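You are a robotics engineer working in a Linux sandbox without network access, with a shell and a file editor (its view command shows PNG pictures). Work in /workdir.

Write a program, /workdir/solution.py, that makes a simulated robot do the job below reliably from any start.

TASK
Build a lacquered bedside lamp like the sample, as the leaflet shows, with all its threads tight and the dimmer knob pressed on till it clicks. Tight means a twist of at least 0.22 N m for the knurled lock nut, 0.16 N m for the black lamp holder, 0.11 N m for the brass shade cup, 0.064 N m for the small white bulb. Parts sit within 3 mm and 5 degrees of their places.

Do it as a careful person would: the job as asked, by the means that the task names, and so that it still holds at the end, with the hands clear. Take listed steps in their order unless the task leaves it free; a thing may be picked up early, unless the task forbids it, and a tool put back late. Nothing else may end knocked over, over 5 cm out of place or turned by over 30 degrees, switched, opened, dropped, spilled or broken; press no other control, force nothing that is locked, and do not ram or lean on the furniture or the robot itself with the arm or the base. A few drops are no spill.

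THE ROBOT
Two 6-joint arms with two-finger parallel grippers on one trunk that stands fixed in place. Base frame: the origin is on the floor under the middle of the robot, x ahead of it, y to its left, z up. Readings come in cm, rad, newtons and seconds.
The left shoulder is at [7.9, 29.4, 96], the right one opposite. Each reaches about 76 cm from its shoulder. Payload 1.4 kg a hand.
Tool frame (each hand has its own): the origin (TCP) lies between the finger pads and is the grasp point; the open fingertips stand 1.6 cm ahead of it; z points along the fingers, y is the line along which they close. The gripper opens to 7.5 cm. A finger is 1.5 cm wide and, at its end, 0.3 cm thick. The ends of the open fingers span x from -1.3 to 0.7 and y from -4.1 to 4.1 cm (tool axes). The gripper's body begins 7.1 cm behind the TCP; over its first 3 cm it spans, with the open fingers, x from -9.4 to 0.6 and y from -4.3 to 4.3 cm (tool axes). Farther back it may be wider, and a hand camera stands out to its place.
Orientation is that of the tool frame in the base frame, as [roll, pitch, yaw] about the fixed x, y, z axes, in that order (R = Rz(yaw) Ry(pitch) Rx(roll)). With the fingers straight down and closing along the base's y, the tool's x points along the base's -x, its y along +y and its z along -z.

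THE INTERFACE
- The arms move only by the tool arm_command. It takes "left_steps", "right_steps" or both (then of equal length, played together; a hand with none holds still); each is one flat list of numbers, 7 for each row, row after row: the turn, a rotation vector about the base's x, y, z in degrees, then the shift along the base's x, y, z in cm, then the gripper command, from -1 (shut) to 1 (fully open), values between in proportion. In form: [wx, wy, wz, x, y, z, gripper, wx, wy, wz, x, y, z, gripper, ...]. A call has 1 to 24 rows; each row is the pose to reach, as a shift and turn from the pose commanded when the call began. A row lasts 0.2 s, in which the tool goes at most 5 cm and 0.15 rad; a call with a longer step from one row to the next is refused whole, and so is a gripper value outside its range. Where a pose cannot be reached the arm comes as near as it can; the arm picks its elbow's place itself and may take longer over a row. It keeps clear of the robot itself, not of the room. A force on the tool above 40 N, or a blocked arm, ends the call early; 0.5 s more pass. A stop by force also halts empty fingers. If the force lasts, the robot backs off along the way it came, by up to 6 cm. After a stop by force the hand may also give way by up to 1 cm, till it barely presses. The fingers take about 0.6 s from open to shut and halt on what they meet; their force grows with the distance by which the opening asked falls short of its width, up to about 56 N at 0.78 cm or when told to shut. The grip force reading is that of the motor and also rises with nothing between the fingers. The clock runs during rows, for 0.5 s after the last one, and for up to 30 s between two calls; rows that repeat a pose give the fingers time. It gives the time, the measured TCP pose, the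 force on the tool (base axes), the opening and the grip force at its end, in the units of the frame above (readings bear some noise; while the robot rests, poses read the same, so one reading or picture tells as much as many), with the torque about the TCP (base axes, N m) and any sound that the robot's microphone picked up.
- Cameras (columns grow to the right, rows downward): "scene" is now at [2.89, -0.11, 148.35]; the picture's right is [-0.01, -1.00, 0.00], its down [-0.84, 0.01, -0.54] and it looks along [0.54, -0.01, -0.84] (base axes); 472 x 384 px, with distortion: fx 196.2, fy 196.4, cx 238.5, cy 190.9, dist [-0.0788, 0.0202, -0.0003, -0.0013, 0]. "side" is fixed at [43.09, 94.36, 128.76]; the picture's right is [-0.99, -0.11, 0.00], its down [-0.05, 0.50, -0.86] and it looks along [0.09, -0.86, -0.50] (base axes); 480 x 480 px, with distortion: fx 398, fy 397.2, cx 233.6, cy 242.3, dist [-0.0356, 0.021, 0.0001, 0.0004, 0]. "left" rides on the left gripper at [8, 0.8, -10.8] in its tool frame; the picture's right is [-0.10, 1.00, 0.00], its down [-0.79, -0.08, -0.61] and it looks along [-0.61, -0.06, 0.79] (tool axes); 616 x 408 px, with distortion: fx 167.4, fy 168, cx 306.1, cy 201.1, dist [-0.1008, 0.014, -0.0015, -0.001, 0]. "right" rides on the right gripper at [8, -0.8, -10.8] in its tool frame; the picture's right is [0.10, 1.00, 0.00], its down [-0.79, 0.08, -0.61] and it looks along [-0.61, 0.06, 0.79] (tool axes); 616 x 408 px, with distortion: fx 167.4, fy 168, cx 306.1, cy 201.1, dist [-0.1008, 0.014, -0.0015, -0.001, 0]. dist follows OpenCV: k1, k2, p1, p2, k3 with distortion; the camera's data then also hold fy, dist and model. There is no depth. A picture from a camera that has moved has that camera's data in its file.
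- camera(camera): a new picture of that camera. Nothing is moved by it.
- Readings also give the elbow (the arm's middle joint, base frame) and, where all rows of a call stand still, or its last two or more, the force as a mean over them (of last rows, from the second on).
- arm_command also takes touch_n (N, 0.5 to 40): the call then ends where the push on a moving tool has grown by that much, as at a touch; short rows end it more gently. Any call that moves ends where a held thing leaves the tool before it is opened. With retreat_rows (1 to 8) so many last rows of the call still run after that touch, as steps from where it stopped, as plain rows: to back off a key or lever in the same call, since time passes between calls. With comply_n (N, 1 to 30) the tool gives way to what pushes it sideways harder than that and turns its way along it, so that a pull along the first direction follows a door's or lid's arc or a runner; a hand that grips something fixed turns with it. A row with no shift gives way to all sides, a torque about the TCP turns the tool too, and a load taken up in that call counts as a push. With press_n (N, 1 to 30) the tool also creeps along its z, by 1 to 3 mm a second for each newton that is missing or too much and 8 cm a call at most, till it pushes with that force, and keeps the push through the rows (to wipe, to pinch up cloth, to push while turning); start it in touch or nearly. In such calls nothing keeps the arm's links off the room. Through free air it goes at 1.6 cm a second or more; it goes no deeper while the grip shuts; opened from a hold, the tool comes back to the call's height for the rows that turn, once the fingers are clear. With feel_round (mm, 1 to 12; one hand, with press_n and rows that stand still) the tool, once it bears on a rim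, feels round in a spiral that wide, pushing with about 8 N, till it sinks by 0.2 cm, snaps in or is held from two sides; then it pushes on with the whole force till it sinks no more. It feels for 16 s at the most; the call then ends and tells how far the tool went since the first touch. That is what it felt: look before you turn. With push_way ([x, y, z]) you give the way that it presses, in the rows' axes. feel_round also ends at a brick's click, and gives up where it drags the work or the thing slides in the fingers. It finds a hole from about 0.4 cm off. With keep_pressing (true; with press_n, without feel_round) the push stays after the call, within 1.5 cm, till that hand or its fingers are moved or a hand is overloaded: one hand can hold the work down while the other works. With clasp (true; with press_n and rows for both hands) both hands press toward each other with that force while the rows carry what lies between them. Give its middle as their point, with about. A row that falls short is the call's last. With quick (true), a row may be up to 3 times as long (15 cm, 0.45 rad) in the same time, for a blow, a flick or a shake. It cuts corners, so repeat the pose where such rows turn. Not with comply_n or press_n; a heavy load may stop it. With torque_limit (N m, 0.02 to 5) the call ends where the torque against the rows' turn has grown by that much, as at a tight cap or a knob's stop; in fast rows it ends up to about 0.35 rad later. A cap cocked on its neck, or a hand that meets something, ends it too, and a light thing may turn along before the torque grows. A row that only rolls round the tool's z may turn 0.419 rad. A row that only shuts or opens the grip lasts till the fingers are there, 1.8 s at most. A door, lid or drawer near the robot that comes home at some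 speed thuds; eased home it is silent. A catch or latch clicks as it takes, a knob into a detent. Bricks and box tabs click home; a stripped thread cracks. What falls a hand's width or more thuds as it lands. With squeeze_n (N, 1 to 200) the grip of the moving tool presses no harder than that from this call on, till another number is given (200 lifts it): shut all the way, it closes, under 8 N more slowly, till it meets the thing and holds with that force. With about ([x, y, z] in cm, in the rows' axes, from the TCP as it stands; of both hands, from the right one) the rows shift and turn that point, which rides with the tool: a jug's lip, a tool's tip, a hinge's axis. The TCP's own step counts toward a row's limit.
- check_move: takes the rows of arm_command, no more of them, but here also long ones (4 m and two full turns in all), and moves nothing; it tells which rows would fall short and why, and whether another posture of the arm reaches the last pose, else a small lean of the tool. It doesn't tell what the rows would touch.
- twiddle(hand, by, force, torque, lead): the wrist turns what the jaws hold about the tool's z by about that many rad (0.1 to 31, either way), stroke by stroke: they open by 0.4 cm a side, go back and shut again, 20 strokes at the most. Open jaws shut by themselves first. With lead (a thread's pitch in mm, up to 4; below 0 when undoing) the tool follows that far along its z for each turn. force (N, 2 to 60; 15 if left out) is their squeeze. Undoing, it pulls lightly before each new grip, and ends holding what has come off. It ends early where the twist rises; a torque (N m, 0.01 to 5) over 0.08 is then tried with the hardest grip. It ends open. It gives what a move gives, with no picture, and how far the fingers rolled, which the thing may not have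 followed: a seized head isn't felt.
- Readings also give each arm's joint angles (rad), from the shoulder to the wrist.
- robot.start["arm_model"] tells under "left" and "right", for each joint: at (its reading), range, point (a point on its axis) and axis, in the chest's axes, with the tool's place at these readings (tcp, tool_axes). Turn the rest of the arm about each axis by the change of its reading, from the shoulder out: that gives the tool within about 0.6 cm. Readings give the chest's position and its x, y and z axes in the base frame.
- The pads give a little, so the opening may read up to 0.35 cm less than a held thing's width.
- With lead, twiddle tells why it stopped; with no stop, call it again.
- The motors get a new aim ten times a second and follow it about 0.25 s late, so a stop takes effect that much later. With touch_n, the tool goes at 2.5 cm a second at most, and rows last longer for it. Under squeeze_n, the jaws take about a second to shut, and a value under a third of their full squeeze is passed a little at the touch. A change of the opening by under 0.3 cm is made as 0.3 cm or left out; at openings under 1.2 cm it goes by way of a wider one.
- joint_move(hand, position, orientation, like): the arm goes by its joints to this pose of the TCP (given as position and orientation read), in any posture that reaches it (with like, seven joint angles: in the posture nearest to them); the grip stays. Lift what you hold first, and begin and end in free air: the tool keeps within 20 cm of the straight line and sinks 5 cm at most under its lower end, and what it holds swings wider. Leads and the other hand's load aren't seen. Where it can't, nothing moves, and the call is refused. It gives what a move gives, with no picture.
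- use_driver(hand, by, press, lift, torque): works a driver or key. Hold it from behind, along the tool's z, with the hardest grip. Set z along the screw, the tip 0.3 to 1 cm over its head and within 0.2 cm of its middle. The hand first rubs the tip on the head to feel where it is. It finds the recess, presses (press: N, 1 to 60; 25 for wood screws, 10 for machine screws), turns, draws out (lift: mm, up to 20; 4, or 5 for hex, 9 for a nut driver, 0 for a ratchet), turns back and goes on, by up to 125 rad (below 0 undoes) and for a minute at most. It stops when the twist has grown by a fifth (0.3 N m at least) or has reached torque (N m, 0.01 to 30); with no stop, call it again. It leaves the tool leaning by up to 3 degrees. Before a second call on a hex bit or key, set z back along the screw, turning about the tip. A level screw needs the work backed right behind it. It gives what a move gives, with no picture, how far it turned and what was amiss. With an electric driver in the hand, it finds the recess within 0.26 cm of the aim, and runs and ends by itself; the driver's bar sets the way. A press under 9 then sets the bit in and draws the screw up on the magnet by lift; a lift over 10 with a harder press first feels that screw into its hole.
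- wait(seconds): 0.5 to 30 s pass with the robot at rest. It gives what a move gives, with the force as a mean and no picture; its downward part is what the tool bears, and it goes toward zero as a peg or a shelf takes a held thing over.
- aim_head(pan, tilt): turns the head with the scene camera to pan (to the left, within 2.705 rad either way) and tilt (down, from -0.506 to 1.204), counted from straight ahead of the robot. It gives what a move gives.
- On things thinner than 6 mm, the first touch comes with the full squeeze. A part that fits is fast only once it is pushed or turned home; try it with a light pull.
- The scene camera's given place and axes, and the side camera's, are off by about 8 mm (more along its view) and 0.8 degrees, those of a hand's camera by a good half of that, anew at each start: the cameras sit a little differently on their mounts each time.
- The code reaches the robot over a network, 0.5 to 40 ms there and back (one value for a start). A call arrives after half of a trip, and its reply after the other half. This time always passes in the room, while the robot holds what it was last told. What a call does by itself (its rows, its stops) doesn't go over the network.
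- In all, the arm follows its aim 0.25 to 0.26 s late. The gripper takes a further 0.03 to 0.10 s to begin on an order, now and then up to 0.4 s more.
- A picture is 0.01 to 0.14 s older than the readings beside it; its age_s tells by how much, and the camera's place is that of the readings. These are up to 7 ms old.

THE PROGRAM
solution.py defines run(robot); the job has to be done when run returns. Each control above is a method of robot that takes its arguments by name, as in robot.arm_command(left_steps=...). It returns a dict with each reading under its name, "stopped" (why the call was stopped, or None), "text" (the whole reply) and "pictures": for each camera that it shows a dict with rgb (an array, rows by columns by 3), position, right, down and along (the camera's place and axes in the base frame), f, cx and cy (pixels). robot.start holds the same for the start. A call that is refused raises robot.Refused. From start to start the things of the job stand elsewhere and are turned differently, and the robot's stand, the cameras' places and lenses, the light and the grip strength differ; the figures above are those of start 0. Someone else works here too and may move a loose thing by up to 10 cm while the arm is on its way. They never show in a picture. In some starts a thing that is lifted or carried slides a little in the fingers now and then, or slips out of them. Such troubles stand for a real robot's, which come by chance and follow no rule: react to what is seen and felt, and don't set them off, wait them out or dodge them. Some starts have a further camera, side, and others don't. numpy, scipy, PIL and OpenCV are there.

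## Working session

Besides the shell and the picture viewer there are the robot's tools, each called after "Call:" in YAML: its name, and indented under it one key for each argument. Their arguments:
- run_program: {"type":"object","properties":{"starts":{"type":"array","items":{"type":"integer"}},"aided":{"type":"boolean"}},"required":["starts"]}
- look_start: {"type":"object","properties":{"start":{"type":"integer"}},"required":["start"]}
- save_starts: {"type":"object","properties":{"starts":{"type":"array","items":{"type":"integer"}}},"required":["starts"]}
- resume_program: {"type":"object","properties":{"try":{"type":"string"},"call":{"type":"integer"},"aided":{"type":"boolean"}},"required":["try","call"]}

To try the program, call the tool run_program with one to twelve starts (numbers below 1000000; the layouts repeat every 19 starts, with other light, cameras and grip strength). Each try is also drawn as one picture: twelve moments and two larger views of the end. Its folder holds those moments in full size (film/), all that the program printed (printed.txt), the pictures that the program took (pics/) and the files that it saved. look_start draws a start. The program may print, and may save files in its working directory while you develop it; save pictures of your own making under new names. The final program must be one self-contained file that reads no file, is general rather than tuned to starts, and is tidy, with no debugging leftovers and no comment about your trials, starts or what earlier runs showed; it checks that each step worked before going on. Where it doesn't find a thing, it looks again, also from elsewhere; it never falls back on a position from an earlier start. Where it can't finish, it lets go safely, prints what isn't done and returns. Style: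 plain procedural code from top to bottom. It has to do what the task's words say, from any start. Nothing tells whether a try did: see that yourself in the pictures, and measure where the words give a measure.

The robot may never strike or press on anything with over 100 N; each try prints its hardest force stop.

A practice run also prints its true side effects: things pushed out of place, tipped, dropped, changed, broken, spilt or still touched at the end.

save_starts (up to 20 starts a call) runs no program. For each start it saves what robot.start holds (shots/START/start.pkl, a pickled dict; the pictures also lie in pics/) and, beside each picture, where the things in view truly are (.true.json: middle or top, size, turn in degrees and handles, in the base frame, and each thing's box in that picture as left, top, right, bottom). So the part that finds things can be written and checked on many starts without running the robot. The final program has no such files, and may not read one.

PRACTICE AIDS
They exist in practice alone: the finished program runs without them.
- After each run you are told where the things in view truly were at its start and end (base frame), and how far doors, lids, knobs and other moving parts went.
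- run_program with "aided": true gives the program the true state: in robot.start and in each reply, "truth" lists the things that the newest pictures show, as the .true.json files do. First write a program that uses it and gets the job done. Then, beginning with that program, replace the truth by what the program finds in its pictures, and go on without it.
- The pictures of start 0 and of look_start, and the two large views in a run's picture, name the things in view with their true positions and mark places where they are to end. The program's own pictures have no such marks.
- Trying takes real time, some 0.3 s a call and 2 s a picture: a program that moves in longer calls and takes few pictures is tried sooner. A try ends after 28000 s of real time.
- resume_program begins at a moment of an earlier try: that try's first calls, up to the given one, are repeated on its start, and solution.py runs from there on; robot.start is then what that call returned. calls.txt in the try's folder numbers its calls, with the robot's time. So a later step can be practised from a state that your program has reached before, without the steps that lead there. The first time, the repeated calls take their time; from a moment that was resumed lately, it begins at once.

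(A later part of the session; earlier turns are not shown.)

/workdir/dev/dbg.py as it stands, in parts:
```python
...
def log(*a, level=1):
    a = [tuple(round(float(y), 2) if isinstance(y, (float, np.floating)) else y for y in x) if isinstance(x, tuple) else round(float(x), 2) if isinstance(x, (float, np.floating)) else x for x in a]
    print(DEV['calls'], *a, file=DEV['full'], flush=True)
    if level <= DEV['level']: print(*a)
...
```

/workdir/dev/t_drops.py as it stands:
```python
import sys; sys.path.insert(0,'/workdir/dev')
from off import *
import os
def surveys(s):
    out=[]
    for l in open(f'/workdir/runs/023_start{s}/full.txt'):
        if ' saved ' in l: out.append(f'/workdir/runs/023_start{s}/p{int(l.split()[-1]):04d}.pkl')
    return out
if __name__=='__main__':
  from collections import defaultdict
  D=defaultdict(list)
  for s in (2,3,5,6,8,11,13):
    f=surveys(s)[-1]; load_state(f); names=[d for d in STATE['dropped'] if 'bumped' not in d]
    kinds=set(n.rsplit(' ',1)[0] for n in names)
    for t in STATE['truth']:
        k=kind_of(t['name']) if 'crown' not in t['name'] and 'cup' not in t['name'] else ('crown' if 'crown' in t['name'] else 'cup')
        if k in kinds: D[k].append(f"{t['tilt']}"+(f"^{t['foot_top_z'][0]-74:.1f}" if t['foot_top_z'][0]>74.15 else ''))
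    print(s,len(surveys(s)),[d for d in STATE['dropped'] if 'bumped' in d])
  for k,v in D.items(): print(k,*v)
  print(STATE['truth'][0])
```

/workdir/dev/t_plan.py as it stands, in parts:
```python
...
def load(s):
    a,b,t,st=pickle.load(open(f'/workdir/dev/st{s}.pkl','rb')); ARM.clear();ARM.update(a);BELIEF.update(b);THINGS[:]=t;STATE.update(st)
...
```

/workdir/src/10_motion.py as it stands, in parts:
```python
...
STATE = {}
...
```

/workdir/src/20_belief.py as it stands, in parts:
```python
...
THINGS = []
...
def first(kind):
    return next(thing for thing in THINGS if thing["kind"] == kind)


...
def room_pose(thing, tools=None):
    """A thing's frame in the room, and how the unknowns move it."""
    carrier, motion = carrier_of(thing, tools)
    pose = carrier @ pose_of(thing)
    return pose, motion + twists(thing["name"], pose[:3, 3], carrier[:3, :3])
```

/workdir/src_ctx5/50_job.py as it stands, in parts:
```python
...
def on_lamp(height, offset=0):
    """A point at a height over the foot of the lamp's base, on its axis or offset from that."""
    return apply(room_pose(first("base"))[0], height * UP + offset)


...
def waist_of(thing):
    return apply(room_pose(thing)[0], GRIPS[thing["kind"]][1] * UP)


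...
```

```bash
cd /workdir && sed -n 300,590p src/50_job.py
```

```text
def lamp_top():
    """The height of all that is built so far."""
    return max([ROD_TOP] + [pose_of(thing)[2, 3] + height_of(thing["kind"]) for thing in THINGS if thing["on"] == "base"])


def carry_over(hand, thing):
    """Carries the held thing to above the lamp."""
    travel(hand, posture_for(hand, upright_pose(pose_of(thing), on_lamp(lamp_top() + 2), shoulder_bearing(hand, on_lamp(0)))))


def line_up(hand, thing, rim, offset):
    """Brings the held thing upright to just above a rim, given as a function, by the pictures of both hands."""
    for _ in range(4):
        pose = room_pose(thing)[0]
        if np.linalg.norm(rim() + 0.7 * UP - pose[:3, 3]) > 0.9 or pose[2, 2] < np.cos(0.035):
            glide(hand, upright_pose(pose_of(thing), rim() + 0.7 * UP, heading_of(hand)))
        watch(other(hand), np.r_[rim()[:2], np.clip(rim()[2], TABLE + 8, TABLE + 23)])
        relax(hand)
        loosen(thing["name"], [0.05, 0.03, 0.05, 0, 0.003, 0])
        loosen(first("base")["name"], [0.03, 0.03, 0, 0, 0, 0])
        pictures = look(*HANDS)
        pose, goal = room_pose(thing)[0], rim() + 0.7 * UP + offset
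        miss = np.linalg.norm((goal - pose[:3, 3])[:2])
        log("  over", *[p["match"].get(t["name"]) for p in pictures for t in (thing, first("base"))], value(thing["name"]), rim(), miss, pose[:2, 2])  #D
        if pose[2, 2] > np.cos(0.045) and settle(hand, pose_of(thing)[:3, 3], goal, 0.05, 0.35) and miss < 0.4:
            return


def set_over(hand, thing, rim, depth):
    """Lines the held thing up and lowers it till its foot is that deep under the rim; tries round about if it is held up."""
    for attempt in range(9):
        line_up(hand, thing, rim, 0.09 * np.sqrt(attempt) * level_way(137.5 * attempt))
        if DEV.get('probe'): log("   truth", true(thing["kind"].split()[-1]), true("holder"))  #D
        sink(hand, room_pose(thing)[0][2, 3] - rim()[2] + depth + 0.5)
        for size in (0.8, 1.0, None):
            sunk = rim() - room_pose(thing)[0][:3, 3]
            log("  sunk", sunk, (ARM[hand]["command"] - ARM[hand]["motor"])[1] * 1000, probe(thing))  #D
            if sunk[2] > depth * (1 - 0.05 * attempt) and np.hypot(*sunk[:2]) < 0.6:
                if DEV.get("wiggle") and size == 0.8: wiggle(hand, 0.8); wiggle(hand, 1.0)  #D
                return
            if size:
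                wiggle(hand, size)
        sink(hand, -0.7 - sunk[2])
    raise Trouble(f"the {thing['kind']} does not go into its place")


def press_lightly(hand, thing, foot):
    """Lowers the held thing, with next to no force, to where it comes to rest at about the height of that point."""
    for _ in range(DEV.get('sinks', 1)):
        sink(hand, min(room_pose(thing)[0][2, 3] - foot[2] + 0.4, 1.0))
        log("  rest", foot - room_pose(thing)[0][:3, 3], (ARM[hand]["command"] - ARM[hand]["motor"])[1] * 1000, probe(thing))  #D
        if (ARM[hand]["command"] - ARM[hand]["motor"])[1] > 0.028: break  #D


def back_off(hand):
    glide(hand, tool_now(hand) @ frame([0, 0, -6]))


def check_placed(hand, thing):
    loosen(first("base")["name"], [0.05, 0.05, 0, 0, 0, 0])
    picture, = look(hand)
    log("  placed", picture["match"].get(thing["name"]), value(thing["name"])[:3], on_lamp(0), shows_colour([picture], thing), true(thing["kind"].split()[-1]))  #D


def slip_on(thing):
    """Slips a part over the rod and lets it go as near to its place as the fingers allow."""
    level = 2.5 + sum(THICKNESS[each["kind"]] for each in THINGS if each["on"] == "base")
    hand = fetch(thing, on_lamp(ROD_TOP + 2))
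    carry_over(hand, thing)
    set_over(hand, thing, lambda: on_lamp(ROD_TOP), 0.33)
    lowest = max(level + 0.15, ROD_TOP + 1.5 - 7.1 / max(-tool_now(hand)[2, 2], 0.6))
    glide(hand, raised(tool_now(hand), on_lamp(lowest)[2] - room_pose(thing)[0][2, 3]), 0.35)
    let_go(hand, thing, frame(level * UP), "base", [0.04, 0.04, 0.15, 0, 0, 0])
    back_off(hand)
    check_placed(other(hand), thing)


def set_in(thing, rim, level, liked):
    """Sets the shade or the crown into the rim under it."""
    hand = fetch(thing, on_lamp(lamp_top() + 2), liked)
    carry_over(hand, thing)
    set_over(hand, thing, lambda: on_lamp(rim), min(0.6 * (rim - level), 0.4))
    press_lightly(hand, thing, on_lamp(level))
    level = room_pose(thing)[0][2, 3] - TABLE  #D
    let_go(hand, thing, frame(level * UP), "base", [0.06, 0.06, 0.15, 0.01, 0.01, 0])
    back_off(hand)
    check_placed(other(hand), thing)


# ---------------------------------------------------------------- threads

# For each kind: the rim that it goes over or into, the height of its foot where it meets its thread, the thread's turns and pitch,
# the twist that makes it tight, and the squeezes for running it down and for tightening it.
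THREADS = {"nut": (ROD_TOP, 18.58, 6, 0.15, 0.22, 15, 45), "holder": (ROD_TOP, 19.2, 3, 0.15, 0.16, 12, 40),
           "cup": (HOLDER_TOP, 19.7, 1.5, 0.15, 0.11, 7, 22), "bulb": (HOLDER_TOP, 20.5, 1.5, 0.15, 0.064, 8, 22)}


def ramp(angle, pace):
    """The angles, row by row, of a turn that starts and ends gently."""
    count = int(abs(angle) / pace) + 3
    speeds = np.minimum(np.minimum(np.arange(1, count + 1) / 2, np.arange(count, 0, -1) / 3), 1)
    return angle * np.cumsum(speeds) / speeds.sum()


def start_thread(hand, thing):
    """Sets the held thing on its thread and gives it a first turn, till it holds against a light pull."""
    rim, start = THREADS[thing["kind"]][:2]
    for _ in range(4):
        set_over(hand, thing, lambda: on_lamp(rim), min(rim - start - 0.05, 0.35))
        press_lightly(hand, thing, on_lamp(start))
        park(other(hand))
        tool, axis = raised(tool_now(hand), -0.5), on_lamp(0)
        trace(hand, [turn_about(axis, np.radians(angle) * UP) @ tool for angle in ramp(-36, 3)])
        height = tool_now(hand)[2, 3]
        log("  turned", on_lamp(rim) - room_pose(thing)[0][:3, 3], probe(thing))  #D
        sink(hand, -1.7)
        log("  pulled", tool_now(hand)[2, 3] - height, probe(thing))  #D
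        if tool_now(hand)[2, 3] - height < 0.75:
            relax(hand)
            return
        glide(hand, raised(tool_now(hand), on_lamp(rim + 1)[2] - room_pose(thing)[0][2, 3]))
        glide(hand, upright_pose(pose_of(thing), on_lamp(rim + 1), shoulder_bearing(hand, axis)))
    raise Trouble(f"the {thing['kind']} does not take its thread")


def turning_pose(hand, thing, angle):
    """The tool frame for turning a thing on the lamp, at an angle from the shoulder's bearing."""
    return grip_pose(waist_of(thing), 68, shoulder_bearing(hand, on_lamp(0)) + angle, room_pose(thing)[0][2, 3])


def swing(hand, thing, angles, squeeze=None):
    """Takes the hand round the lamp through those angles: open, or turning the thing with that squeeze."""
    ARM[hand]["grip"] = -1.0 if squeeze else grip_for(GRIPS[thing["kind"]][0] + 1.4)
    poses = [frame(STATE["miss"]) @ turning_pose(hand, thing, angle) for angle in angles]
    trace(hand, poses, **({"squeeze_n": squeeze} if squeeze else {}))


def swing_back(hand, thing, angle):
    """Swings the open hand to where a stroke begins, and learns by how much it misses that place."""
    now = heading_of(hand) - shoulder_bearing(hand, on_lamp(0))
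    swing(hand, thing, now + ramp(angle - now, 7.8))
    STATE["miss"] = np.clip(STATE["miss"] + 0.6 * (turning_pose(hand, thing, angle) - tool_now(hand))[:3, 3], -0.4, 0.4)


def twist_on_lamp(hand):
    """The torque about the lamp's axis that the arm's motors give, joint friction included."""
    reply = STATE["reply"]
    return reply[hand + "_wrist_torque"][2] + np.cross(tool_now(hand)[:3, 3] - on_lamp(0), reply[hand + "_force"])[2] / 100


def advance(thing, angle):
    """Notes that a thing has been screwed down by that angle."""
    _, start, turns, pitch = THREADS[thing["kind"]][:4]
    thing["anchor"] = frame(max(thing["anchor"][2, 3] - pitch * angle / 360, start - turns * pitch) * UP)
    follow_truth(thing)  #D


def run_down(hand, thing):
    """Screws a thing down in long strokes to a little short of its seat, with a grip that would slip there."""
    _, start, turns, pitch, _, squeeze, _ = THREADS[thing["kind"]]
    while (left := (thing["anchor"][2, 3] - start) / pitch * 360 + turns * 360 - 50) > 20:
        swing_back(hand, thing, 54)
        swing(hand, thing, 54 + ramp(-min(left, 108), 7.8), squeeze)
        log("   stroke", STATE["reply"]["t"], left, STATE["miss"], ARM[hand]["width"], twist_on_lamp(hand), probe(thing) if thing["kind"] in ("cup", "bulb") else "")  #D
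        advance(thing, min(left, 108))


def tighten(hand, thing):
    """Turns a thing on in small steps till the twist, less what the same steps take with open fingers, is amply enough."""
    need, _, squeeze = THREADS[thing["kind"]][4:]
    angles, friction = np.arange(28, -37, -8), []
    swing_back(hand, thing, 36)
    for angle in angles:
        swing(hand, thing, [angle + 4, angle])
        friction.append(twist_on_lamp(hand))
    log("   free", np.array(friction))  #D
    friction = np.polyfit(angles, friction, 2)
    for _ in range(DEV.get('windows', 10)):
        swing_back(hand, thing, 36)
        angle, twists = 36, [0, 0]
        while angle > -34:
            step = 8 if twists[-1] < 0.045 else 3 if twists[-1] < 1.1 * need + 0.07 else 1
            swing(hand, thing, [angle - step / 2, angle - step], squeeze)
            angle -= step
            twists.append(twist_on_lamp(hand) - np.polyval(friction, angle))
            if min(twists[-2:]) > 1.1 * need + 0.07:
                log("   tight", angle, np.array(twists), probe(thing), level=0)  #D
                overload(hand, thing, angle, friction)  #D
                return
        log("   window", np.array(twists), probe(thing))  #D
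        advance(thing, 72)
    raise Trouble(f"the {thing['kind']} does not get tight")


def screw_on(thing):
    rim, start, turns, pitch = THREADS[thing["kind"]][:4]
    hand = fetch(thing, on_lamp(rim + 2), 75 if thing["kind"] == "bulb" else 44)
    carry_over(hand, thing)
    start_thread(hand, thing)
    let_go(hand, thing, frame(start * UP), "base", [0.03, 0.03, 0.08, 0, 0, 0])
    advance(thing, 36)
    STATE["miss"] = np.zeros(3)
    glide(hand, turning_pose(hand, thing, heading_of(hand) - shoulder_bearing(hand, on_lamp(0))))
    run_down(hand, thing)
    tighten(hand, thing)
    let_go(hand, thing, frame((start - turns * pitch) * UP), "base", [0.03, 0.03, 0.08, 0, 0, 0])
    follow_truth(thing)  #D
    back_off(hand)
    find_lamp_again(hand)


# ---------------------------------------------------------------- the knob

STIFFNESS = np.array([80, 80, 80, 10, 10, 10])


def look_for_pin():
    """Finds the knob's pin on the base from several sides."""
    pictures, front = [], on_lamp(2.5, np.array([-4.6, 0, 0]))
    forget_wobbles()
    for hand in HANDS:
        STATE["busy"], ARM[hand]["grip"] = hand, 1.0
        for back, rise, tilt, swing in ((6, 7, 30, 0), (7, 3, 40, 15)):
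            heading = shoulder_bearing(hand, front) + (swing if hand == "left" else -swing)
            goal = posture_for(hand, hand_pose(front - back * level_way(heading) + rise * UP, tilt, heading))
            if goal is not None and clearance(hand, goal, hand_points(hand, 7.5), obstacles()) > 0.5:
                travel(hand, goal)
                pictures.append(photograph(hand))
    adjust(pictures)
    pose = find_pin(pictures)
    if pose is None:
        raise Trouble("the knob's pin is not to be seen")
    THINGS[:] = [thing for thing in THINGS if thing["kind"] != "pin"] + [dict(name="pin", kind="pin")]
    put(first("pin"), pose, [0.05, 0.1, 0.03, 0, 0, 0], "base")
    adjust(pictures, (2, 1.5))
    keep_pictures(pictures[-1:], pictures)  #D
    log("  pin", pose_of(first("pin"))[:3, 3], [p["match"].get("pin") for p in pictures])  #D


def pin_top():
    return apply(room_pose(first("pin"))[0], height_of("pin") * UP)


def knob_heading(hand):
    """The heading in which a hand comes at the pin: toward the lamp's axis, a little from its own side."""
    inward = on_lamp(0) - pin_top()
    return np.degrees(np.arctan2(inward[1], inward[0])) + (-10 if hand == "left" else 10)


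def press_down(hand, point):
    """Presses straight down with a point of the tool, harder and harder, till something clicks. Tells whether it did."""
    arm = ARM[hand]
    tool, axes, points = chain(hand, arm["motor"])
    per_newton = -np.cross(axes, apply(tool, point) - points)[:, 2] / 100 / STIFFNESS
    start, clicked = arm["motor"], False
    for force in range(4, 37, 3):
        send(hand, [start + share * per_newton for share in (force - 1.5, force, force)])
        clicked = "click" in STATE["reply"]["text"]
        log("   press", force, STATE["reply"][hand + "_force"], (arm["motor"] - start) * 1000, apply(tool_now(hand), point), probe(first("knob")))  #D
        if clicked:
            break
    send(hand, [start + share * per_newton for share in np.linspace(force, 0, 5)])
    return clicked


def fit_knob(knob):
    """Sets the knob on its pin and presses it home with the tips of the shut fingers."""
    look_for_pin()
    hand = fetch(knob, pin_top() + 2 * UP, 50)
    above = upright_pose(pose_of(knob), pin_top() + 1.5 * UP, knob_heading(hand))
    travel(hand, posture_for(hand, frame(2 * UP - 4 * level_way(knob_heading(hand))) @ above))
    glide(hand, above)
    set_over(hand, knob, pin_top, 0.2)
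    press_lightly(hand, knob, pin_top() - 0.3 * UP)
    let_go(hand, knob, raised(pose_of(first("pin")), 0.3), "base", [0.03, 0.03, 0.15, 0, 0, 0])
    glide(hand, raised(tool_now(hand), 2))
    check_placed(other(hand), knob)
    corner, top = np.array([0.7, 0, 1.6]), apply(room_pose(knob)[0], height_of("knob") * UP)
    set_jaws(hand, 0, squeeze_n=20)
    glide(hand, hand_pose(top + 0.6 * UP, 52, knob_heading(hand)) @ frame(-corner))
    settle(hand, corner, top + 0.5 * UP, 0.15, 0.3)
    sink(hand, 0.9)
    clicked = press_down(hand, corner)
    glide(hand, frame(2 * UP - 4 * level_way(knob_heading(hand))) @ tool_now(hand))
    check_placed(other(hand), knob)
    if not clicked:
        raise Trouble("the knob does not click")
```

```bash
cd /workdir && cat dev/dbg.py dev/build.py dev/t_plan.py dev/off.py dev/m3.py dev/show.sh
```

```text
import pickle, time, glob, os
np.set_printoptions(precision=2, suppress=True, linewidth=220)
LOG = []
DEV = dict(calls=0, level=1, shots=0, t0=time.time(), full=open('full.txt', 'w'))
def log(*a, level=1):
    a = [tuple(round(float(y), 2) if isinstance(y, (float, np.floating)) else y for y in x) if isinstance(x, tuple) else round(float(x), 2) if isinstance(x, (float, np.floating)) else x for x in a]
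    print(DEV['calls'], *a, file=DEV['full'], flush=True)
    if level <= DEV['level']: print(*a)
def wrap(robot):
    class W:
        start = robot.start
        Refused = robot.Refused
        def __getattr__(self, name):
            def f(**kw):
                r = getattr(robot, name)(**kw)
                DEV['calls'] += 1
                if r.get('truth'): DEV['truth'] = r['truth']
                LOG.append((DEV['calls'], name, kw, {k: v for k, v in r.items() if k not in ('pictures', 'text')}, {h: ARM[h]['command'] for h in ARM}))
                extra = [l for l in r['text'].split('\n') if l and not l.startswith(('left_', 'right_', 'chest', 'head', 't:', 'taken', 'stops so far', 'left joints', 'right joints'))]
                if extra: log('   >>', DEV['calls'], name, extra)
                return r
            return f
    return W()
def overlay(p, scale=2):
    im = cv2.resize((p['colours']*190).clip(0,255).astype(np.uint8), None, fx=scale, fy=scale, interpolation=cv2.INTER_CUBIC)
    ls = [l for t in placed_things() for l in outlines(p, t['kind'], room_pose(t, p['tools'])[0])]
    if p['camera'] in HANDS: ls += [outline(p, apply(p['tools'][p['camera']][0], f)) for f in fingers(p[p['camera']]['width'])]
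    for l in ls:
        if l:
            for u in l[1]: cv2.circle(im, tuple(((u+.5)*scale-.5).round().astype(int).tolist()), int(scale>2), (0,255,255), -1)
    return im[::-1, ::-1] if p['camera'] in HANDS else im
def keep_pictures(shown, pictures=None):
    pictures = pictures or shown
    for p in shown:
        cv2.imwrite(f"o{DEV['calls']:04d}{p['camera'][0]}.jpg", overlay(p)[:, :, ::-1], [cv2.IMWRITE_JPEG_QUALITY, 90])
    if DEV.get('save'):
        pickle.dump(([{k: v for k, v in p.items() if k not in ('colours', 'known', 'gaps')} for p in pictures], ARM, BELIEF, THINGS, {k: v for k, v in STATE.items() if k not in ('robot', 'sites')}), open(f"p{DEV['calls']:04d}.pkl", 'wb'))
def checkpoint(tag):
    log('== checkpoint', tag, 'call', DEV['calls'], 't', STATE['reply']['t'], 'real', round(time.time() - DEV['t0']))
    pickle.dump((ARM, BELIEF, THINGS, {k: v for k, v in STATE.items() if k not in ('robot', 'sites')}), open(f"ck{DEV['calls']}.pkl", 'wb'))
def restore(robot, run, call):
    a, b, t, s = pickle.load(open(f'/workdir/runs/{run}/ck{call}.pkl', 'rb'))
    ARM.update(a); BELIEF.update(b); THINGS[:] = t; STATE.update(s); STATE['robot'] = robot; DEV['calls'] = call
def dump():
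    pickle.dump(LOG, open('log.pkl', 'wb'))
def true(word):
    T = DEV.get('truth') or []
    T = T['things'] if isinstance(T, dict) else T
    return [{k: v for k, v in t.items() if k not in ('name', 'box', 'size')} for t in T if word in t['name']]
HALF={'nut':0.43,'holder':1.7,'cup':0.7,'bulb':2.8,'shade':3.9,'crown':1.05,'knob':0.55}
def probe(thing):
    if not DEV.get('probe'): return ''
    STATE['robot'].camera(camera='scene')
    return [(t['centre'], t['yaw'], t['tilt']) for t in true('amber' if thing['kind']=='shade' else thing['kind'].split()[-1])]
def follow_truth(thing):
    if DEV.get('probe') and thing['kind'] in ('cup','bulb'):
        t=probe(thing)
        if t and t[0][0][2]<90: raise RuntimeError('fell')
        if t:
            z=t[0][0][2]-HALF[thing['kind']]-74
            k=THREADS[thing['kind']]
            if thing['kind'] not in DEV: DEV[thing['kind']]=1; THREADS[thing['kind']]=(k[0],z+.015,*k[2:]); thing['anchor']=frame(z*UP)
            elif abs(z-thing['anchor'][2,3])>0.12: thing['anchor']=frame(z*UP)
def overload(hand,thing,angle,friction):
    if thing['kind'] in DEV.get('overload',()):
        tw=[]
        try:
            for k in range(1,12):
                swing(hand,thing,[angle-2*k+1,angle-2*k],45)
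                tw.append(twist_on_lamp(hand)-np.polyval(friction,angle-2*k))
                log('    over',tw[-1],probe(thing))
                if tw[-1]>0.42 or 'crack' in STATE['reply']['text']: break
        except Trouble as t: log(t)
"""python3 dev/build.py [main.py] : dev build with that main; without: the final build"""
import sys, glob, re
src=''.join(open(f).read() for f in sorted(glob.glob('/workdir/src/*.py')))
if len(sys.argv)>1:
    src+=open('/workdir/dev/dbg.py').read()+'\n'+open(sys.argv[1]).read()
else:
    src=''.join(l for l in src.splitlines(True) if not l.rstrip().endswith('#D'))
compile(src,'solution.py','exec')
open('/workdir/solution.py','w').write(src)
import sys; sys.path.insert(0,'/workdir/dev')
from off import *
DEV={}
def log(*a,level=1): pass
def load(s):
    a,b,t,st=pickle.load(open(f'/workdir/dev/st{s}.pkl','rb')); ARM.clear();ARM.update(a);BELIEF.update(b);THINGS[:]=t;STATE.update(st)
if __name__=='__main__':
  for s in map(int,sys.argv[1:]):
    load(s); out=[]; t0=time.time()
    for t in THINGS[:17]:
        k=t['kind']
        if t['anchor'] is None: out.append(k+' MISSING'); continue
        place,liked={'cup':(on_lamp(24.2),44),'bulb':(on_lamp(24.2),75),'shade':(on_lamp(28.5),52),'crown':(on_lamp(30.5),48),'knob':(on_lamp(5,np.array([-4.6,0,0])),50)}.get(k,(on_lamp(21.5),42))
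        if k=='knob': pass
        o=grip_options(t); p=plan_grip(t,o,place,liked)
        if p: out.append(f"{k[:4]}:{p[0][0]}{p[1]}/{wrapped(p[2]-shoulder_bearing(p[0],waist_of(t))):.0f}")
        else:
            try:
                g,tool=plan_shift(t,o); out.append(f"[{k} SHIFT {g[0][0]}{g[1]}/{wrapped(g[2]-shoulder_bearing(g[0],waist_of(t))):.0f} {waist_of(t)[:2].round()}->{tool[:3,3].round()}]")
            except Trouble as e: out.append(f"[{k} NONE {len(o)} {waist_of(t)[:2].round()}]")
        lose(t)
    print(s,on_lamp(0)[:2].round(),*out,round(time.time()-t0))
"""offline harness: loads src/*.py, replays pictures of a logged run"""
import sys, glob, pickle, json, time
sys.path.insert(0,'/workdir/dev')
for f in sorted(glob.glob('/workdir/src/*.py')): exec(compile(open(f).read(),f,'exec'),globals())
from camlib import truth
from PIL import Image
np.set_printoptions(precision=3,suppress=True,linewidth=220)
class Fake:
    pass
def survey_pictures(s):
    L=pickle.load(open(glob.glob(f'/workdir/runs/00[89]_start{s}')[0]+'/log.pkl','rb'))
    r=Fake(); r.start=L['start']; ARM.clear(); THINGS.clear(); STATE.clear(); STATE['calibrated']=False
    set_up_arms(r); reset_belief(); pics=[]
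    for name,kw,rep in L['log']:
        if name=='camera': pics.append(develop(rep['pictures'][kw['camera']],kw['camera']))
        else: read(rep)
    return pics
def tile(ims,cols,out='/workdir/v/m.png'):
    h=max(i.shape[0] for i in ims);w=max(i.shape[1] for i in ims)
    W=np.zeros((h*((len(ims)+cols-1)//cols),w*cols,3),np.uint8)
    for k,i in enumerate(ims): W[k//cols*h:k//cols*h+i.shape[0],k%cols*w:k%cols*w+i.shape[1]]=i
    Image.fromarray(W).save(out)
COL=dict(red=(255,0,0),yellow=(255,255,0),green=(0,255,0),blue=(0,0,255),black=(255,0,255),white=(0,255,255))
def kind_of(n):
    for k in KINDS:
        if k in n and not (k=='shade' and 'amber' not in n): return k
def check(s):
    P=[];Q=[];bad=[]
    for T in truth(s):
        k=kind_of(T['name']);c=np.array(T['centre'][:2])
        cand=[apply(pose_of(t),[0,0,2.8*(k=='bulb')])[:2] for t in placed_things() if t['kind']==k]
        d=[np.linalg.norm(p-c) for p in cand]
        if not d or min(d)>3: bad.append(k);continue
        P.append(cand[np.argmin(d)]);Q.append(c)
    P=np.array(P);Q=np.array(Q);A=np.c_[np.tile(np.eye(2),(len(P),1)),((P-P.mean(0))[:,::-1]*[-1,1]).ravel(),(P-P.mean(0)).ravel()]
    x=np.linalg.lstsq(A,(Q-P).ravel(),rcond=None)[0];e=(Q-P).ravel()-A@x
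    return bad+[t['kind'] for t in THINGS if t['anchor'] is None],x,np.abs(e).max().round(2),e.std().round(3)
def draw(p,scale=1):
    im=cv2.resize((p['colours']*190).clip(0,255).astype(np.uint8),None,fx=scale,fy=scale,interpolation=cv2.INTER_CUBIC)
    ls=[l for t in placed_things() for l in outlines(p,t['kind'],room_pose(t,p["tools"])[0])]
    if p['camera'] in HANDS: ls+=[outline(p,apply(p['tools'][p['camera']][0],f)) for f in fingers(p[p['camera']]['width'])]
    for l in ls:
        if l:
            for u in l[1]: cv2.circle(im,tuple(((u+.5)*scale-.5).round().astype(int).tolist()),int(scale>2),(0,255,255),-1)
    return im[::-1,::-1] if p['camera'] in HANDS else im
def load_state(f):
    """loads pNNNN.pkl: returns pictures, restores the state"""
    pics,a,b,t,s=pickle.load(open(f,'rb'))
    ARM.clear();ARM.update(a);BELIEF.update(b);THINGS[:]=t;STATE.update(s)
    for p in pics: p['colours']=p['rgb'].astype(np.float32)/ARM.get(p['camera'],STATE)['white']
    return pics
def rect(p,P,half=2.5,n=300,marks=(),gain=190,grid=False):
    """upright view of the plane through P facing the camera; marks: list of 3D point arrays"""
    C=p['pose'][:3,3];d=P-C;D=np.linalg.norm(d);d=d/D
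    r=np.cross(d,[0,0,1]);r/=np.linalg.norm(r);u=np.cross(d,r)
    g=np.linspace(-half,half,n);X,Y=np.meshgrid(g,g)
    uv=project(p,P+X[...,None]*r+Y[...,None]*u).astype(np.float32)
    im=(cv2.remap(p['colours'],uv[...,0],uv[...,1],cv2.INTER_CUBIC)*gain).clip(0,255).astype(np.uint8)
    for M in marks:
        M=np.atleast_2d(M);V=(M-C)*(D/((M-C)@d))[:,None]+C-P
        for x,y in zip(V@r,V@u): cv2.circle(im,(int(round((x/half+1)*(n-1)/2)),int(round((y/half+1)*(n-1)/2))),1,(0,255,255),-1)
    return im
def marks_of(p,t):
    return [l[0] for l in outlines(p,t['kind'],room_pose(t,p['tools'])[0]) if l]
def log(*a,level=1): print(*a)
def run(robot):
    robot = wrap(robot); DEV['save'] = True; DEV['level'] = 0; DEV['probe']=True; DEV['windows']=25
    set_up_arms(robot); reset_belief()
    try:
        survey(); checkpoint('survey')
        log('missing', [t['kind'] for t in THINGS if t['anchor'] is None])
        if on_lamp(0)[1]>-2: DEV['overload']=('cup','bulb')
        def shade():
            rim=pose_of(first('cup'))[2,3]+1.4; set_in(first('shade'),rim,rim-1.1,52)
        def crown():
            rim=pose_of(first('shade'))[2,3]+7.8; set_in(first('crown'),rim,rim-0.4,48)
        for name,step in (('knob',lambda:fit_knob(first('knob'))),('holder',lambda:screw_on(first('holder'))),('cup',lambda:screw_on(first('cup'))),('bulb',lambda:screw_on(first('bulb'))),('shade',shade),('crown',crown)):
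            DEV['sinks']=3 if name in('cup','bulb','shade') else 1
            try: step(); checkpoint(name)
            except Trouble as t:
                log('TROUBLE',name,t,level=0)
                if name!='knob': break
                for h in HANDS:
                    if first('knob')['on']==h: lose(first('knob')); set_jaws(h,7.5)
    except RuntimeError as e: print(e)
    finally:
        dump()
#!/bin/bash
# show.sh RUN [from] [to]
grep -v "settle\|via\|  watch\|\['stops so far: [0-9]*'\]$" /workdir/runs/$1/full.txt | awk -v a=${2:-0} -v b=${3:-99999} '$1>=a && $1<=b' | sed 's/np.float64//g; s/\(\.[0-9][0-9]\)[0-9]\{3,\}/\1/g' | cut -c1-${W:-200}
```

View /workdir/start0/pics/000_scene.png

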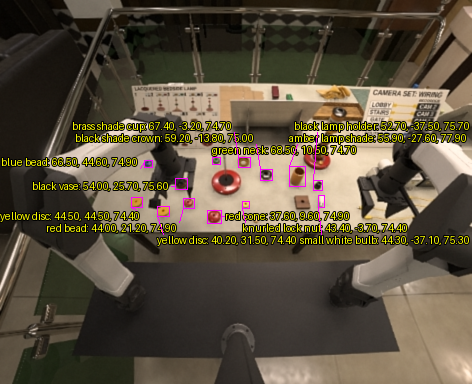

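```bash
cd /workdir && ls runs | grep 022; for r in $(ls runs | grep 022 | head -4); do echo "== $r"; W=190 dev/show.sh $r | grep -n "pin\|press\|snap\|TROUBLE\|pulled\|turned\|rest\|tight" | cut -c1-200 | head -34; done
```

```text
022_start0
022_start10
022_start2
022_start3
022_start6
022_start7
== 022_start0
3:41   pin 0.29 [-4.6   0.08  2.5 ]
4:41   pin [-4.6   0.08  2.5 ] [None, None, None, None]
14:70   rest [0.1  0.1  0.01] 24.63 []
16:81    press 4 [1.5, 1.8, 4.0] [-0.18  0.33  0.49  2.2  -1.23  1.17] [50.19  4.34 77.73] []
17:83    press 7 [0.2, 0.4, 7.0] [ 0.43  2.43  0.78  3.56 -3.51  1.28] [50.13  4.3  77.58] []
18:85    press 10 [1.6, 1.8, 9.8] [-0.13  3.32  4.3   1.82 -5.55  0.81] [50.02  4.26 77.42] []
19:86    >> 86 arm_command ['heard: snap']
20:87    press 13 [0.0, 0.3, 12.3] [ 2.43  5.38  4.15 16.94  1.08  1.9 ] [49.85  3.93 77.13] []
21:89    press 16 [-1.9, -1.4, 15.7] [-0.41  6.09  4.21 20.14 -3.28  0.42] [49.75  3.93 77.04] []
22:91    press 19 [0.1, 0.5, 18.4] [ 0.54  6.89 12.41 18.37 -5.49 -0.58] [49.54  3.74 76.74] []
23:93    press 22 [-1.3, -0.7, 20.0] [ 0.77  8.49 12.2  21.3  -6.34 -0.02] [49.48  3.7  76.62] []
24:95    press 25 [-0.6, -1.4, 23.5] [ 1.23 15.    9.54 32.13  0.78  0.22] [49.31  3.43 76.21] []
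25:97    press 28 [0.8, 0.5, 23.9] [ 1.62 20.15 10.76 38.1  -0.11 -0.1 ] [49.14  3.25 75.84] []
27:100 TROUBLE knob stopped in row 3 (right hand): the arm was blocked (hand on something outside); the commanded pose is now the measured one
37:132   rest [-0.01  0.06  0.06] 18.69 [([55.0, 5.0, 94.9], 72.0, 0)]
38:135   turned [-0.    0.05  0.37] [([55.0, 5.0, 94.9], 37.0, 0)]
39:137   pulled 0.23 [([55.0, 5.0, 94.9], 37.0, 0)]
51:185    tight -28 [0.   0.   0.06 0.03 0.03 0.04 0.02 0.03 0.12 0.15 0.2  0.2  0.25 0.25] [([54.8, 5.4, 94.5], 81.0, 0)]
63:244   rest [ 0.08  0.08 -0.91] 25.18 [([54.8, 5.4, 95.3], 3.0, 0)]
64:246   rest [ 0.08  0.08 -0.88] 36.22 [([54.8, 5.4, 95.3], 3.0, 0)]
65:249   turned [0.07 0.11 1.64] [([54.8, 5.4, 95.3], -32.0, 0)]
66:251   pulled 0.16 [([54.8, 5.4, 95.3], -33.0, 0)]
82:410    tight 7 [ 0.    0.   -0.01  0.12  0.17  0.17  0.17  0.2   0.21] [([54.8, 5.4, 94.7], 9.0, 0)]
115:496   rest [ 0.05  0.03 -1.11] 31.7 [([54.8, 5.3, 98.4], -134.0, 0)]
116:499   turned [-0.04  0.08  0.61] [([54.8, 5.3, 98.4], -169.0, 0)]
117:501   pulled 0.13 [([54.8, 5.3, 98.4], -169.0, 0)]
131:641    tight -7 [ 0.    0.    0.02  0.06  0.05  0.11  0.08 -0.    0.12  0.13  0.44  0.45] [([54.7, 5.5, 97.6], -137.0, 0)]
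143:678   rest [ 0.04  0.04 -0.11] 25.55 [([54.8, 5.6, 98.3], -74.0, 2)]
144:680   rest [ 0.    0.04 -0.13] 23.15 [([54.8, 5.6, 98.3], -74.0, 2)]
145:682   rest [-0.01  0.03 -0.13] 23.58 [([54.8, 5.6, 98.3], -74.0, 2)]
156:710   rest [-0.05 -0.17  0.21] 19.68 [([54.6, 5.6, 102.6], 82.0, 2)]
== 022_start10
3:41   pin 0.24 [-4.6  0.   2.5]
4:41   pin [-4.6  0.   2.5] [None, None, None, None]
23:101   rest [ 0.16 -0.06  0.09] 25.21 []
25:112    press 4 [0.3, 0.6, 3.2] [ 1.05 -0.38 -0.78  5.19 -1.64  2.45] [43.92  0.5  77.78] []
26:114    press 7 [0.5, -0.1, 5.1] [-0.52  0.75  1.25  5.22 -8.02  1.78] [43.78  0.43 77.65] []
27:116    press 10 [-0.3, -0.2, 10.1] [ 0.32  2.76  1.28 12.32 -9.08  2.1 ] [43.66  0.57 77.45] []
28:118    press 13 [-0.2, -0.1, 12.1] [ 0.35  5.75 -0.55 25.94 -0.1   2.38] [43.54  0.93 77.21] []
29:120    press 16 [1.0, -0.6, 14.9] [ 0.45  6.61  3.59 23.4  -2.6   2.26] [43.44  0.96 77.08] []
30:122    press 19 [0.5, 0.3, 17.0] [ 3.37  8.62  4.57 29.43 -3.81  6.04] [43.28  1.05 76.88] []
31:124    press 22 [0.1, 0.0, 19.5] [ 1.48  9.43  8.49 26.51 -7.74  4.36] [43.13  1.04 76.74] []
32:126    press 25 [0.6, -0.5, 22.6] [  3.57  16.19   7.74  27.63 -10.39   4.87] [43.04  1.12 76.43] []
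33:128    press 28 [1.5, -1.4, 23.6] [  3.16  23.06   7.55  29.61 -14.84   4.98] [42.88  1.17 76.08] []
35:131 TROUBLE knob stopped in row 3 (left hand): the arm was blocked (hand on something outside); the commanded pose is now the measured one
44:155   rest [0.   0.01 0.  ] 25.68 [([50.0, 0.0, 94.9], 10.0, 0)]
45:158   turned [-0.04  0.03  0.3 ] [([50.0, 0.0, 94.9], -26.0, 0)]
46:160   pulled 0.17 [([50.0, 0.0, 94.9], -26.0, 0)]
59:219    tight 18 [0.   0.   0.12 0.13 0.22 0.25 0.26] [([48.5, -3.1, 94.5], -24.0, 0)]
61:225 TROUBLE holder the lamp is not where it was
== 022_start2
3:41   pin 0.31 [-4.6  0.   2.5]
4:41   pin [-4.6  0.   2.5] [None, None, None, None]
13:70   rest [ 0.18 -0.01  0.26] 25.34 []
15:84    press 4 [0.0, -0.8, 3.5] [ 0.14  0.02 -0.44  3.39 -1.47 -0.4 ] [45.37 -0.26 77.81] []
16:86    press 7 [0.4, 1.1, 5.7] [-0.24  0.05  0.33  5.47 -5.53 -1.18] [45.29 -0.24 77.74] []
17:88    press 10 [2.0, 1.5, 9.7] [ 0.84  0.79  1.83  6.96 -7.94 -2.58] [45.18 -0.26 77.63] []
18:89    >> 89 arm_command ['heard: snap']
19:90    press 13 [0.5, 0.2, 12.8] [ 0.54  2.38  3.04 17.04 -9.22 -2.1 ] [44.97 -0.44 77.37] []
20:92    press 16 [0.0, -0.8, 15.4] [ 1.79  2.31  5.34 17.44 -8.85 -3.34] [44.87 -0.48 77.29] []
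21:94    press 19 [-0.3, -0.7, 17.8] [  1.23   3.79   7.52  20.85 -11.72  -4.49] [44.72 -0.58 77.1 ] []
22:96    press 22 [-0.5, 0.2, 20.6] [  2.76   3.44  11.04  22.34 -12.11  -4.73] [44.57 -0.66 76.98] []
23:98    press 25 [0.9, 0.6, 22.7] [  1.97  13.23  12.1   20.94 -12.52  -5.8 ] [44.42 -0.8  76.52] []
24:100    press 28 [0.9, 0.9, 25.2] [  1.78  16.11  11.45  22.65 -14.28  -6.93] [44.36 -0.82 76.38] []
26:103 TROUBLE knob stopped in row 3 (right hand): the arm was blocked (hand on something outside); the commanded pose is now the measured one
35:137   rest [0.03 0.05 0.05] 29.21 [([50.0, 0.0, 94.9], -9.0, 0)]
36:140   turned [-0.06 -0.    0.4 ] [([50.0, 0.0, 94.9], -40.0, 0)]
37:142   pulled 0.06 [([50.0, 0.0, 94.9], -40.0, 0)]
50:199    tight 21 [0.   0.   0.18 0.24 0.27 0.27] [([49.0, -1.8, 94.5], -26.0, 0)]
52:205 TROUBLE holder the lamp is not where it was
== 022_start3
3:43   pin 0.25 [-4.6  0.   2.5]
4:43   pin [-4.6  0.   2.5] [None, None, None, None]
13:74   rest [ 0.11 -0.1   0.25] 26.87 []
15:86    press 4 [1.2, -1.5, 4.2] [ 1.16 -0.41  0.02  2.51 -0.68  1.11] [44.37 -0.16 77.82] []
16:88    press 7 [1.9, -0.8, 6.1] [ 1.74  1.06 -1.98  8.92 -3.76  1.82] [44.31 -0.14 77.73] []
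17:90    press 10 [1.4, -1.3, 8.7] [ 0.46  3.5  -0.88  9.03 -8.88  0.94] [44.2  -0.17 77.56] []
18:92    press 13 [-0.1, 0.8, 11.8] [ 1.55  4.39 -0.13 17.61 -8.12  2.02] [44.06 -0.   77.38] []
19:93    >> 93 arm_command ['heard: snap']
20:94    press 16 [0.4, -0.3, 14.5] [ 0.95  4.98  1.25 24.45 -2.6   1.34] [43.94  0.18 77.23] []
21:96    press 19 [0.6, -0.1, 17.7] [ 1.37  6.9   7.56 24.17 -6.31  2.02] [43.74  0.38 76.95] []
22:98    press 22 [-0.2, 0.3, 20.8] [ 3.39  8.03  7.7  26.9  -5.68  3.81] [43.69  0.44 76.86] []
23:100    press 25 [0.4, 0.2, 22.6] [ 2.14 14.35  9.08 25.65 -9.72  1.4 ] [43.53  0.5  76.52] []
24:102    press 28 [0.8, -0.2, 23.8] [  3.59  19.49   9.52  27.5  -11.82   1.07] [43.43  0.58 76.25] []
26:105 TROUBLE knob stopped in row 3 (left hand): the arm was blocked (hand on something outside); the commanded pose is now the measured one
36:131   rest [-0.02  0.01  0.05] 24.38 [([50.0, 0.0, 94.9], -163.0, 0)]
37:134   turned [-0.06  0.07  0.37] [([50.0, 0.0, 94.9], 162.0, 0)]
38:136   pulled 0.16 [([50.0, 0.0, 94.9], 162.0, 0)]
51:195    tight 15 [0.   0.   0.11 0.11 0.18 0.21 0.33 0.31] [([47.8, 0.0, 94.5], 141.0, 0)]
53:201 TROUBLE holder the lamp is not where it was
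```

```bash
cd /workdir && cat > /tmp/b.py <<'E'
import sys; sys.path.insert(0,'/workdir/dev')
from t_plan import *
for s in range(13):
    load(s); print(s, 'base',on_lamp(0)[:2].round(), 'sample',room_pose(first('sample'))[0][:2,3].round(), len(STATE['clutter']), [ (t['kind'],waist_of(t)[:2].round().tolist()) for t in THINGS[:17] if t['anchor'] is not None and (waist_of(t)[0]>69 or waist_of(t)[0]<36)])
E
python3 /tmp/b.py
```

```text
0 base [55.  4.] sample [ 69. -42.] 16 [('knob', [36.0, -8.0])]
1 base [55. -0.] sample [ 69. -46.] 20 [('vase', [70.0, -0.0]), ('neck', [35.0, -19.0])]
2 base [50. -0.] sample [ 64. -46.] 24 [('cone', [35.0, 2.0]), ('disc', [35.0, 37.0]), ('green bead', [36.0, 17.0]), ('bulb', [36.0, -25.0]), ('crown', [36.0, -15.0])]
3 base [49. -0.] sample [ 63. -46.] 23 [('cone', [34.0, -10.0]), ('vase', [33.0, 3.0]), ('blue bead', [34.0, 39.0]), ('nut', [28.0, -21.0]), ('cup', [35.0, -19.0])]
4 base [54.  0.] sample [ 69. -45.] 20 []
5 base [53. -5.] sample [ 68. -51.] 18 [('neck', [35.0, -32.0]), ('nut', [70.0, -9.0])]
6 base [44.  5.] sample [ 58. -41.] 20 [('cone', [29.0, 9.0]), ('disc', [32.0, 21.0]), ('spacer', [29.0, 50.0]), ('disc', [27.0, 29.0]), ('holder', [27.0, -1.0]), ('shade', [30.0, -14.0]), ('knob', [33.0, -8.0])]
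7 base [49.  5.] sample [ 63. -41.] 18 [('spacer', [32.0, 43.0]), ('disc', [31.0, 28.0]), ('shade', [34.0, -15.0])]
8 base [44.  5.] sample [ 58. -41.] 21 [('disc', [32.0, 12.0]), ('spacer', [32.0, 33.0]), ('spacer', [35.0, 42.0]), ('neck', [31.0, -3.0]), ('nut', [35.0, -39.0]), ('cup', [30.0, -11.0]), ('bulb', [28.0, -21.0])]
9 base [49.  5.] sample [ 64. -41.] 17 [('green bead', [36.0, 42.0]), ('red bead', [32.0, 1.0]), ('disc', [33.0, 18.0]), ('neck', [31.0, -26.0]), ('holder', [33.0, -11.0]), ('knob', [32.0, -5.0])]
10 base [49.  0.] sample [ 64. -46.] 22 [('disc', [32.0, 34.0]), ('green bead', [34.0, 45.0]), ('spacer', [29.0, 22.0]), ('spacer', [31.0, 10.0]), ('cup', [34.0, -11.0])]
11 base [49.  5.] sample [ 64. -41.] 19 [('cone', [32.0, 4.0]), ('spacer', [31.0, 12.0]), ('bulb', [35.0, -8.0]), ('knob', [32.0, -17.0])]
12 base [49. -1.] sample [ 64. -46.] 18 [('disc', [35.0, 7.0]), ('green bead', [30.0, 40.0]), ('blue bead', [30.0, 17.0]), ('cup', [28.0, -27.0])]
```

```bash
cd /workdir && python3 - <<'E'
import pickle
L=pickle.load(open('runs/022_start0/log.pkl','rb'))
for c,n,kw,r,_ in L:
    if c in (86,): print(r.keys(), r.get('heard'), r.get('sound'))
E
cat dev/t_survey.py dev/t_fallen.py; W=220 dev/show.sh 017_start0 | grep "over\|placed" | tail -14; ls runs | tail -30
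```

```text
dict_keys(['stopped', 't', 'left_position', 'left_orientation', 'left_force', 'left_wrist_torque', 'left_width', 'left_gripper_force', 'left_joint angles', 'left_elbow', 'right_position', 'right_orientation', 'right_force', 'right_wrist_torque', 'right_width', 'right_gripper_force', 'right_joint angles', 'right_elbow', "right joints allow a turn about the tool's z of", 'chest position', 'chest axes', 'head pan, tilt', 'heard', 'truth']) snap None
exec(open('/workdir/dev/off.py').read())
for s in map(int,sys.argv[1:]):
    t=time.time();pics=survey_pictures(s);first_sight(pics)
    print('start',s,round(time.time()-t),*check(s),'bulb',round(float(STATE['bulb score']),2))
    m=[]
    for site in STATE['sites']:
        sc=sorted([(round(float(v[0]),2),k) for k,v in site.items() if k in KINDS],reverse=True)
        used=any(np.linalg.norm(pose_of(t)[:2,3]-site['place'][:2])<1 for t in placed_things())
        if (used and (sc[0][0]<.45 or len(sc)>1 and sc[1][0]>.7*sc[0][0])) or (not used and sc[0][0]>.2): m.append(('' if used else 'X')+str(sc[:2]))
    print('    ',*m)
    for p in pics: p.pop('known',None)
    pickle.dump((pics,THINGS,BELIEF,ARM),open(f'/tmp/sv{s}.pkl','wb'))
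import sys; sys.path.insert(0,'/workdir/dev')
from t_drops import *
import off
off.log=lambda *a,**k: None
def kind2(n): return 'crown' if 'crown' in n else 'cup' if 'cup' in n else kind_of(n)
def truth_at(L,call):
    T=[]
    for c,name,kw,r,_ in L[::-1]:
        if c<=call and name=='camera':
            if kw['camera']!='right': break
            TT=r['truth']; TT=TT['things'] if isinstance(TT,dict) else TT
            T+=[t for t in TT if all(np.linalg.norm(np.array(t['centre'])-u['centre'])>0.5 for u in T)]
    return T
def first_pics(s):
    f=f'/tmp/fp{s}.pkl'
    if not os.path.exists(f):
        pics=survey_pictures(s); first_sight(pics); pickle.dump(pics,open(f,'wb'))
        pickle.dump((ARM,BELIEF,THINGS,{k:v for k,v in STATE.items() if k not in('robot','first pictures','sites')}),open(f'/workdir/dev/st{s}.pkl','wb'))
        print('first',s,*check(s))
    return pickle.load(open(f,'rb'))
def cases(s):
    FP=first_pics(s)
    L=pickle.load(open(f'/workdir/runs/023_start{s}/log.pkl','rb'))
    f=glob.glob(f'/workdir/runs/023_start{s}/ck*.pkl')[0]; a,b,t,st=pickle.load(open(f,'rb'))
    ARM.update(a);BELIEF.update(b);THINGS[:]=t;STATE.update(st)
    P,Q=[],[]
    for t in truth_at(L,int(f.split('ck')[-1][:-4])):
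        k=kind2(t['name']); c=[pose_of(u)[:2,3] for u in placed_things() if u['kind']==k and k!='bulb']
        if c:
            c=min(c,key=lambda x:np.linalg.norm(x-t['centre'][:2])); P.append([*t['centre'][:2],1]); Q.append(c)
    A=np.linalg.lstsq(np.array(P),np.array(Q),rcond=None)[0]
    seen=set(); table=None
    for f in surveys(s):
        pics=load_state(f); adjust(pics)
        lost=[t for t in THINGS if t['anchor'] is None]
        used={}
        for p in pics: p['known']=known_outlines(p)
        for t in truth_at(L,int(f[-8:-4])):
            k=kind2(t['name']); c=np.array(t['centre']); c[:2]=np.r_[c[:2],1]@A
            if any(u['kind']==k and np.linalg.norm(apply(pose_of(u),height_of(k)/2*UP)-c)<1.5 for u in placed_things()): continue
            u=next((u for u in lost if u['kind']==k and u['anchor'] is None),None)
            if u is None or c[2]<70: continue
            hs=range(0,360,20) if 8<t['tilt']<172 else (0,)
            sc,pose=best_of(fit_outline(pics,k,resting_pose(k,c,t['tilt'],h,t['foot_top_z'][0]),np.diag([1,1,0,0,0,.3]),(5,3,2,1.5)) for h in hs)
            put(u,pose,[.1,.1,0,0,0,0]); used[u['name']]=(t,pose,sc)
        STATE['first pictures']=FP
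        for u in lost:
            if u['name'] in used and u['kind']!='bulb':
                t,pose,sc=used[u['name']]; key=(u['kind'],*np.round(t['centre']))
                if key in seen: continue
                seen.add(key); lose(u)
                yield f,pics,u,t,pose,sc
                put(u,pose,[.1,.1,0,0,0,0])
if __name__=='__main__':
  for s in map(int,sys.argv[1:]):
    n=0
    for f,pics,u,t,pose,sc in cases(s):
        t0=time.time(); find_fallen(pics,u); k=u['kind']; mid=height_of(k)/2*UP; n+=1
        fits=STATE['fits']
        if u['anchor'] is None: print(s,f[-8:-4],k,t['centre'],t['tilt'],'MISSED',round(sc,2),round(best_of(fits)[0],2)); continue
        P=pose_of(u); d=np.linalg.norm(apply(P,mid)-apply(pose,mid)); dot=P[:3,2]@pose[:3,2]
        sym=k in('disc','spacer','nut','cup','shade','knob') or 'bead' in k
        ang=np.degrees(np.arccos(min(1,abs(dot) if sym else dot)))
        opp=best_of([x for x in fits if x[1][:3,2]@P[:3,2]<-0.7])[0]
        if d>0.3 or ang>8 or (not sym and opp>best_of(fits)[0]-0.15) or t['tilt'] not in (0,180) or t['foot_top_z'][0]>74.1: print(s,f[-8:-4],k,t['centre'],t['tilt'],'BAD' if d>0.3 or ang>8 else 'ok',round(d,2),round(ang),'true',round(sc,2),'best',round(best_of(fits)[0],2),'opp',round(opp,2),round(time.time()-t0,1))
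    print(s,n,'cases')
199   over (0.35, 17) (0.85, 13) (0.35, 12) (0.9, 31) [ 0.01  0.01 -0.01  0.   -0.   -0.  ] [54.96  4.41 74.  ] 0.13
211   placed (0.81, 6) [ 0.   -0.   -0.02] [54.96  4.4  74.  ] 0.95
213   hover (0.62, 36) [ 0.05 -0.08] 0.92
228   over (0.35, 22) (0.84, 12) (0.55, 22) (0.91, 31) [ 0.05 -0.01 -0.   -0.    0.    0.  ] [54.96  4.4  74.  ] 0.19
242   placed (0.89, 19) [ 0.   -0.   -0.04] [54.96  4.4  74.  ] 0.85
244   hover (0.76, 36) [0.05 0.03] 1.0
258   over (0.58, 24) (0.9, 12) (0.58, 25) (0.9, 31) [-0.06  0.   -0.03 -0.   -0.    0.  ] [54.96  4.41 74.  ] 0.16
270   placed (0.78, 17) [-0.01  0.01 -0.04] [54.96  4.4  74.  ] 1.0
273   hover (0.55, 36) [0.1  0.04] 0.91
292   over (0.45, 21) (0.91, 12) (0.38, 20) (0.88, 31) [ 0.05 -0.01 -0.08 -0.    0.    0.  ] [54.96  4.41 74.  ] 0.29
304   placed (0.79, 13) [ 0.   -0.   -0.04] [54.96  4.41 74.  ] 0.72
306   hover (0.51, 36) [-0.11 -0.18] 0.79
320   over (0.09, 22) (0.87, 8) (0.32, 18) (0.89, 31) [ 0.1  -0.01  0.13 -0.   -0.    0.  ] [54.95  4.41 74.  ] 0.16
331   placed (0.62, 15) [-0.01  0.01  0.05] [54.95  4.41 74.  ] 0.38
011_start0
012_start0
013_start0
014_start0
015_start0
016_start0
017_start0
017_start2
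017_start3
017_start5
017_start6
017_start7
018_start0
019_start0
020_start0
021_start0
022_start0
022_start10
022_start2
022_start3
022_start6
022_start7
023_start0
023_start11
023_start13
023_start2
023_start3
023_start5
023_start6
023_start8
```

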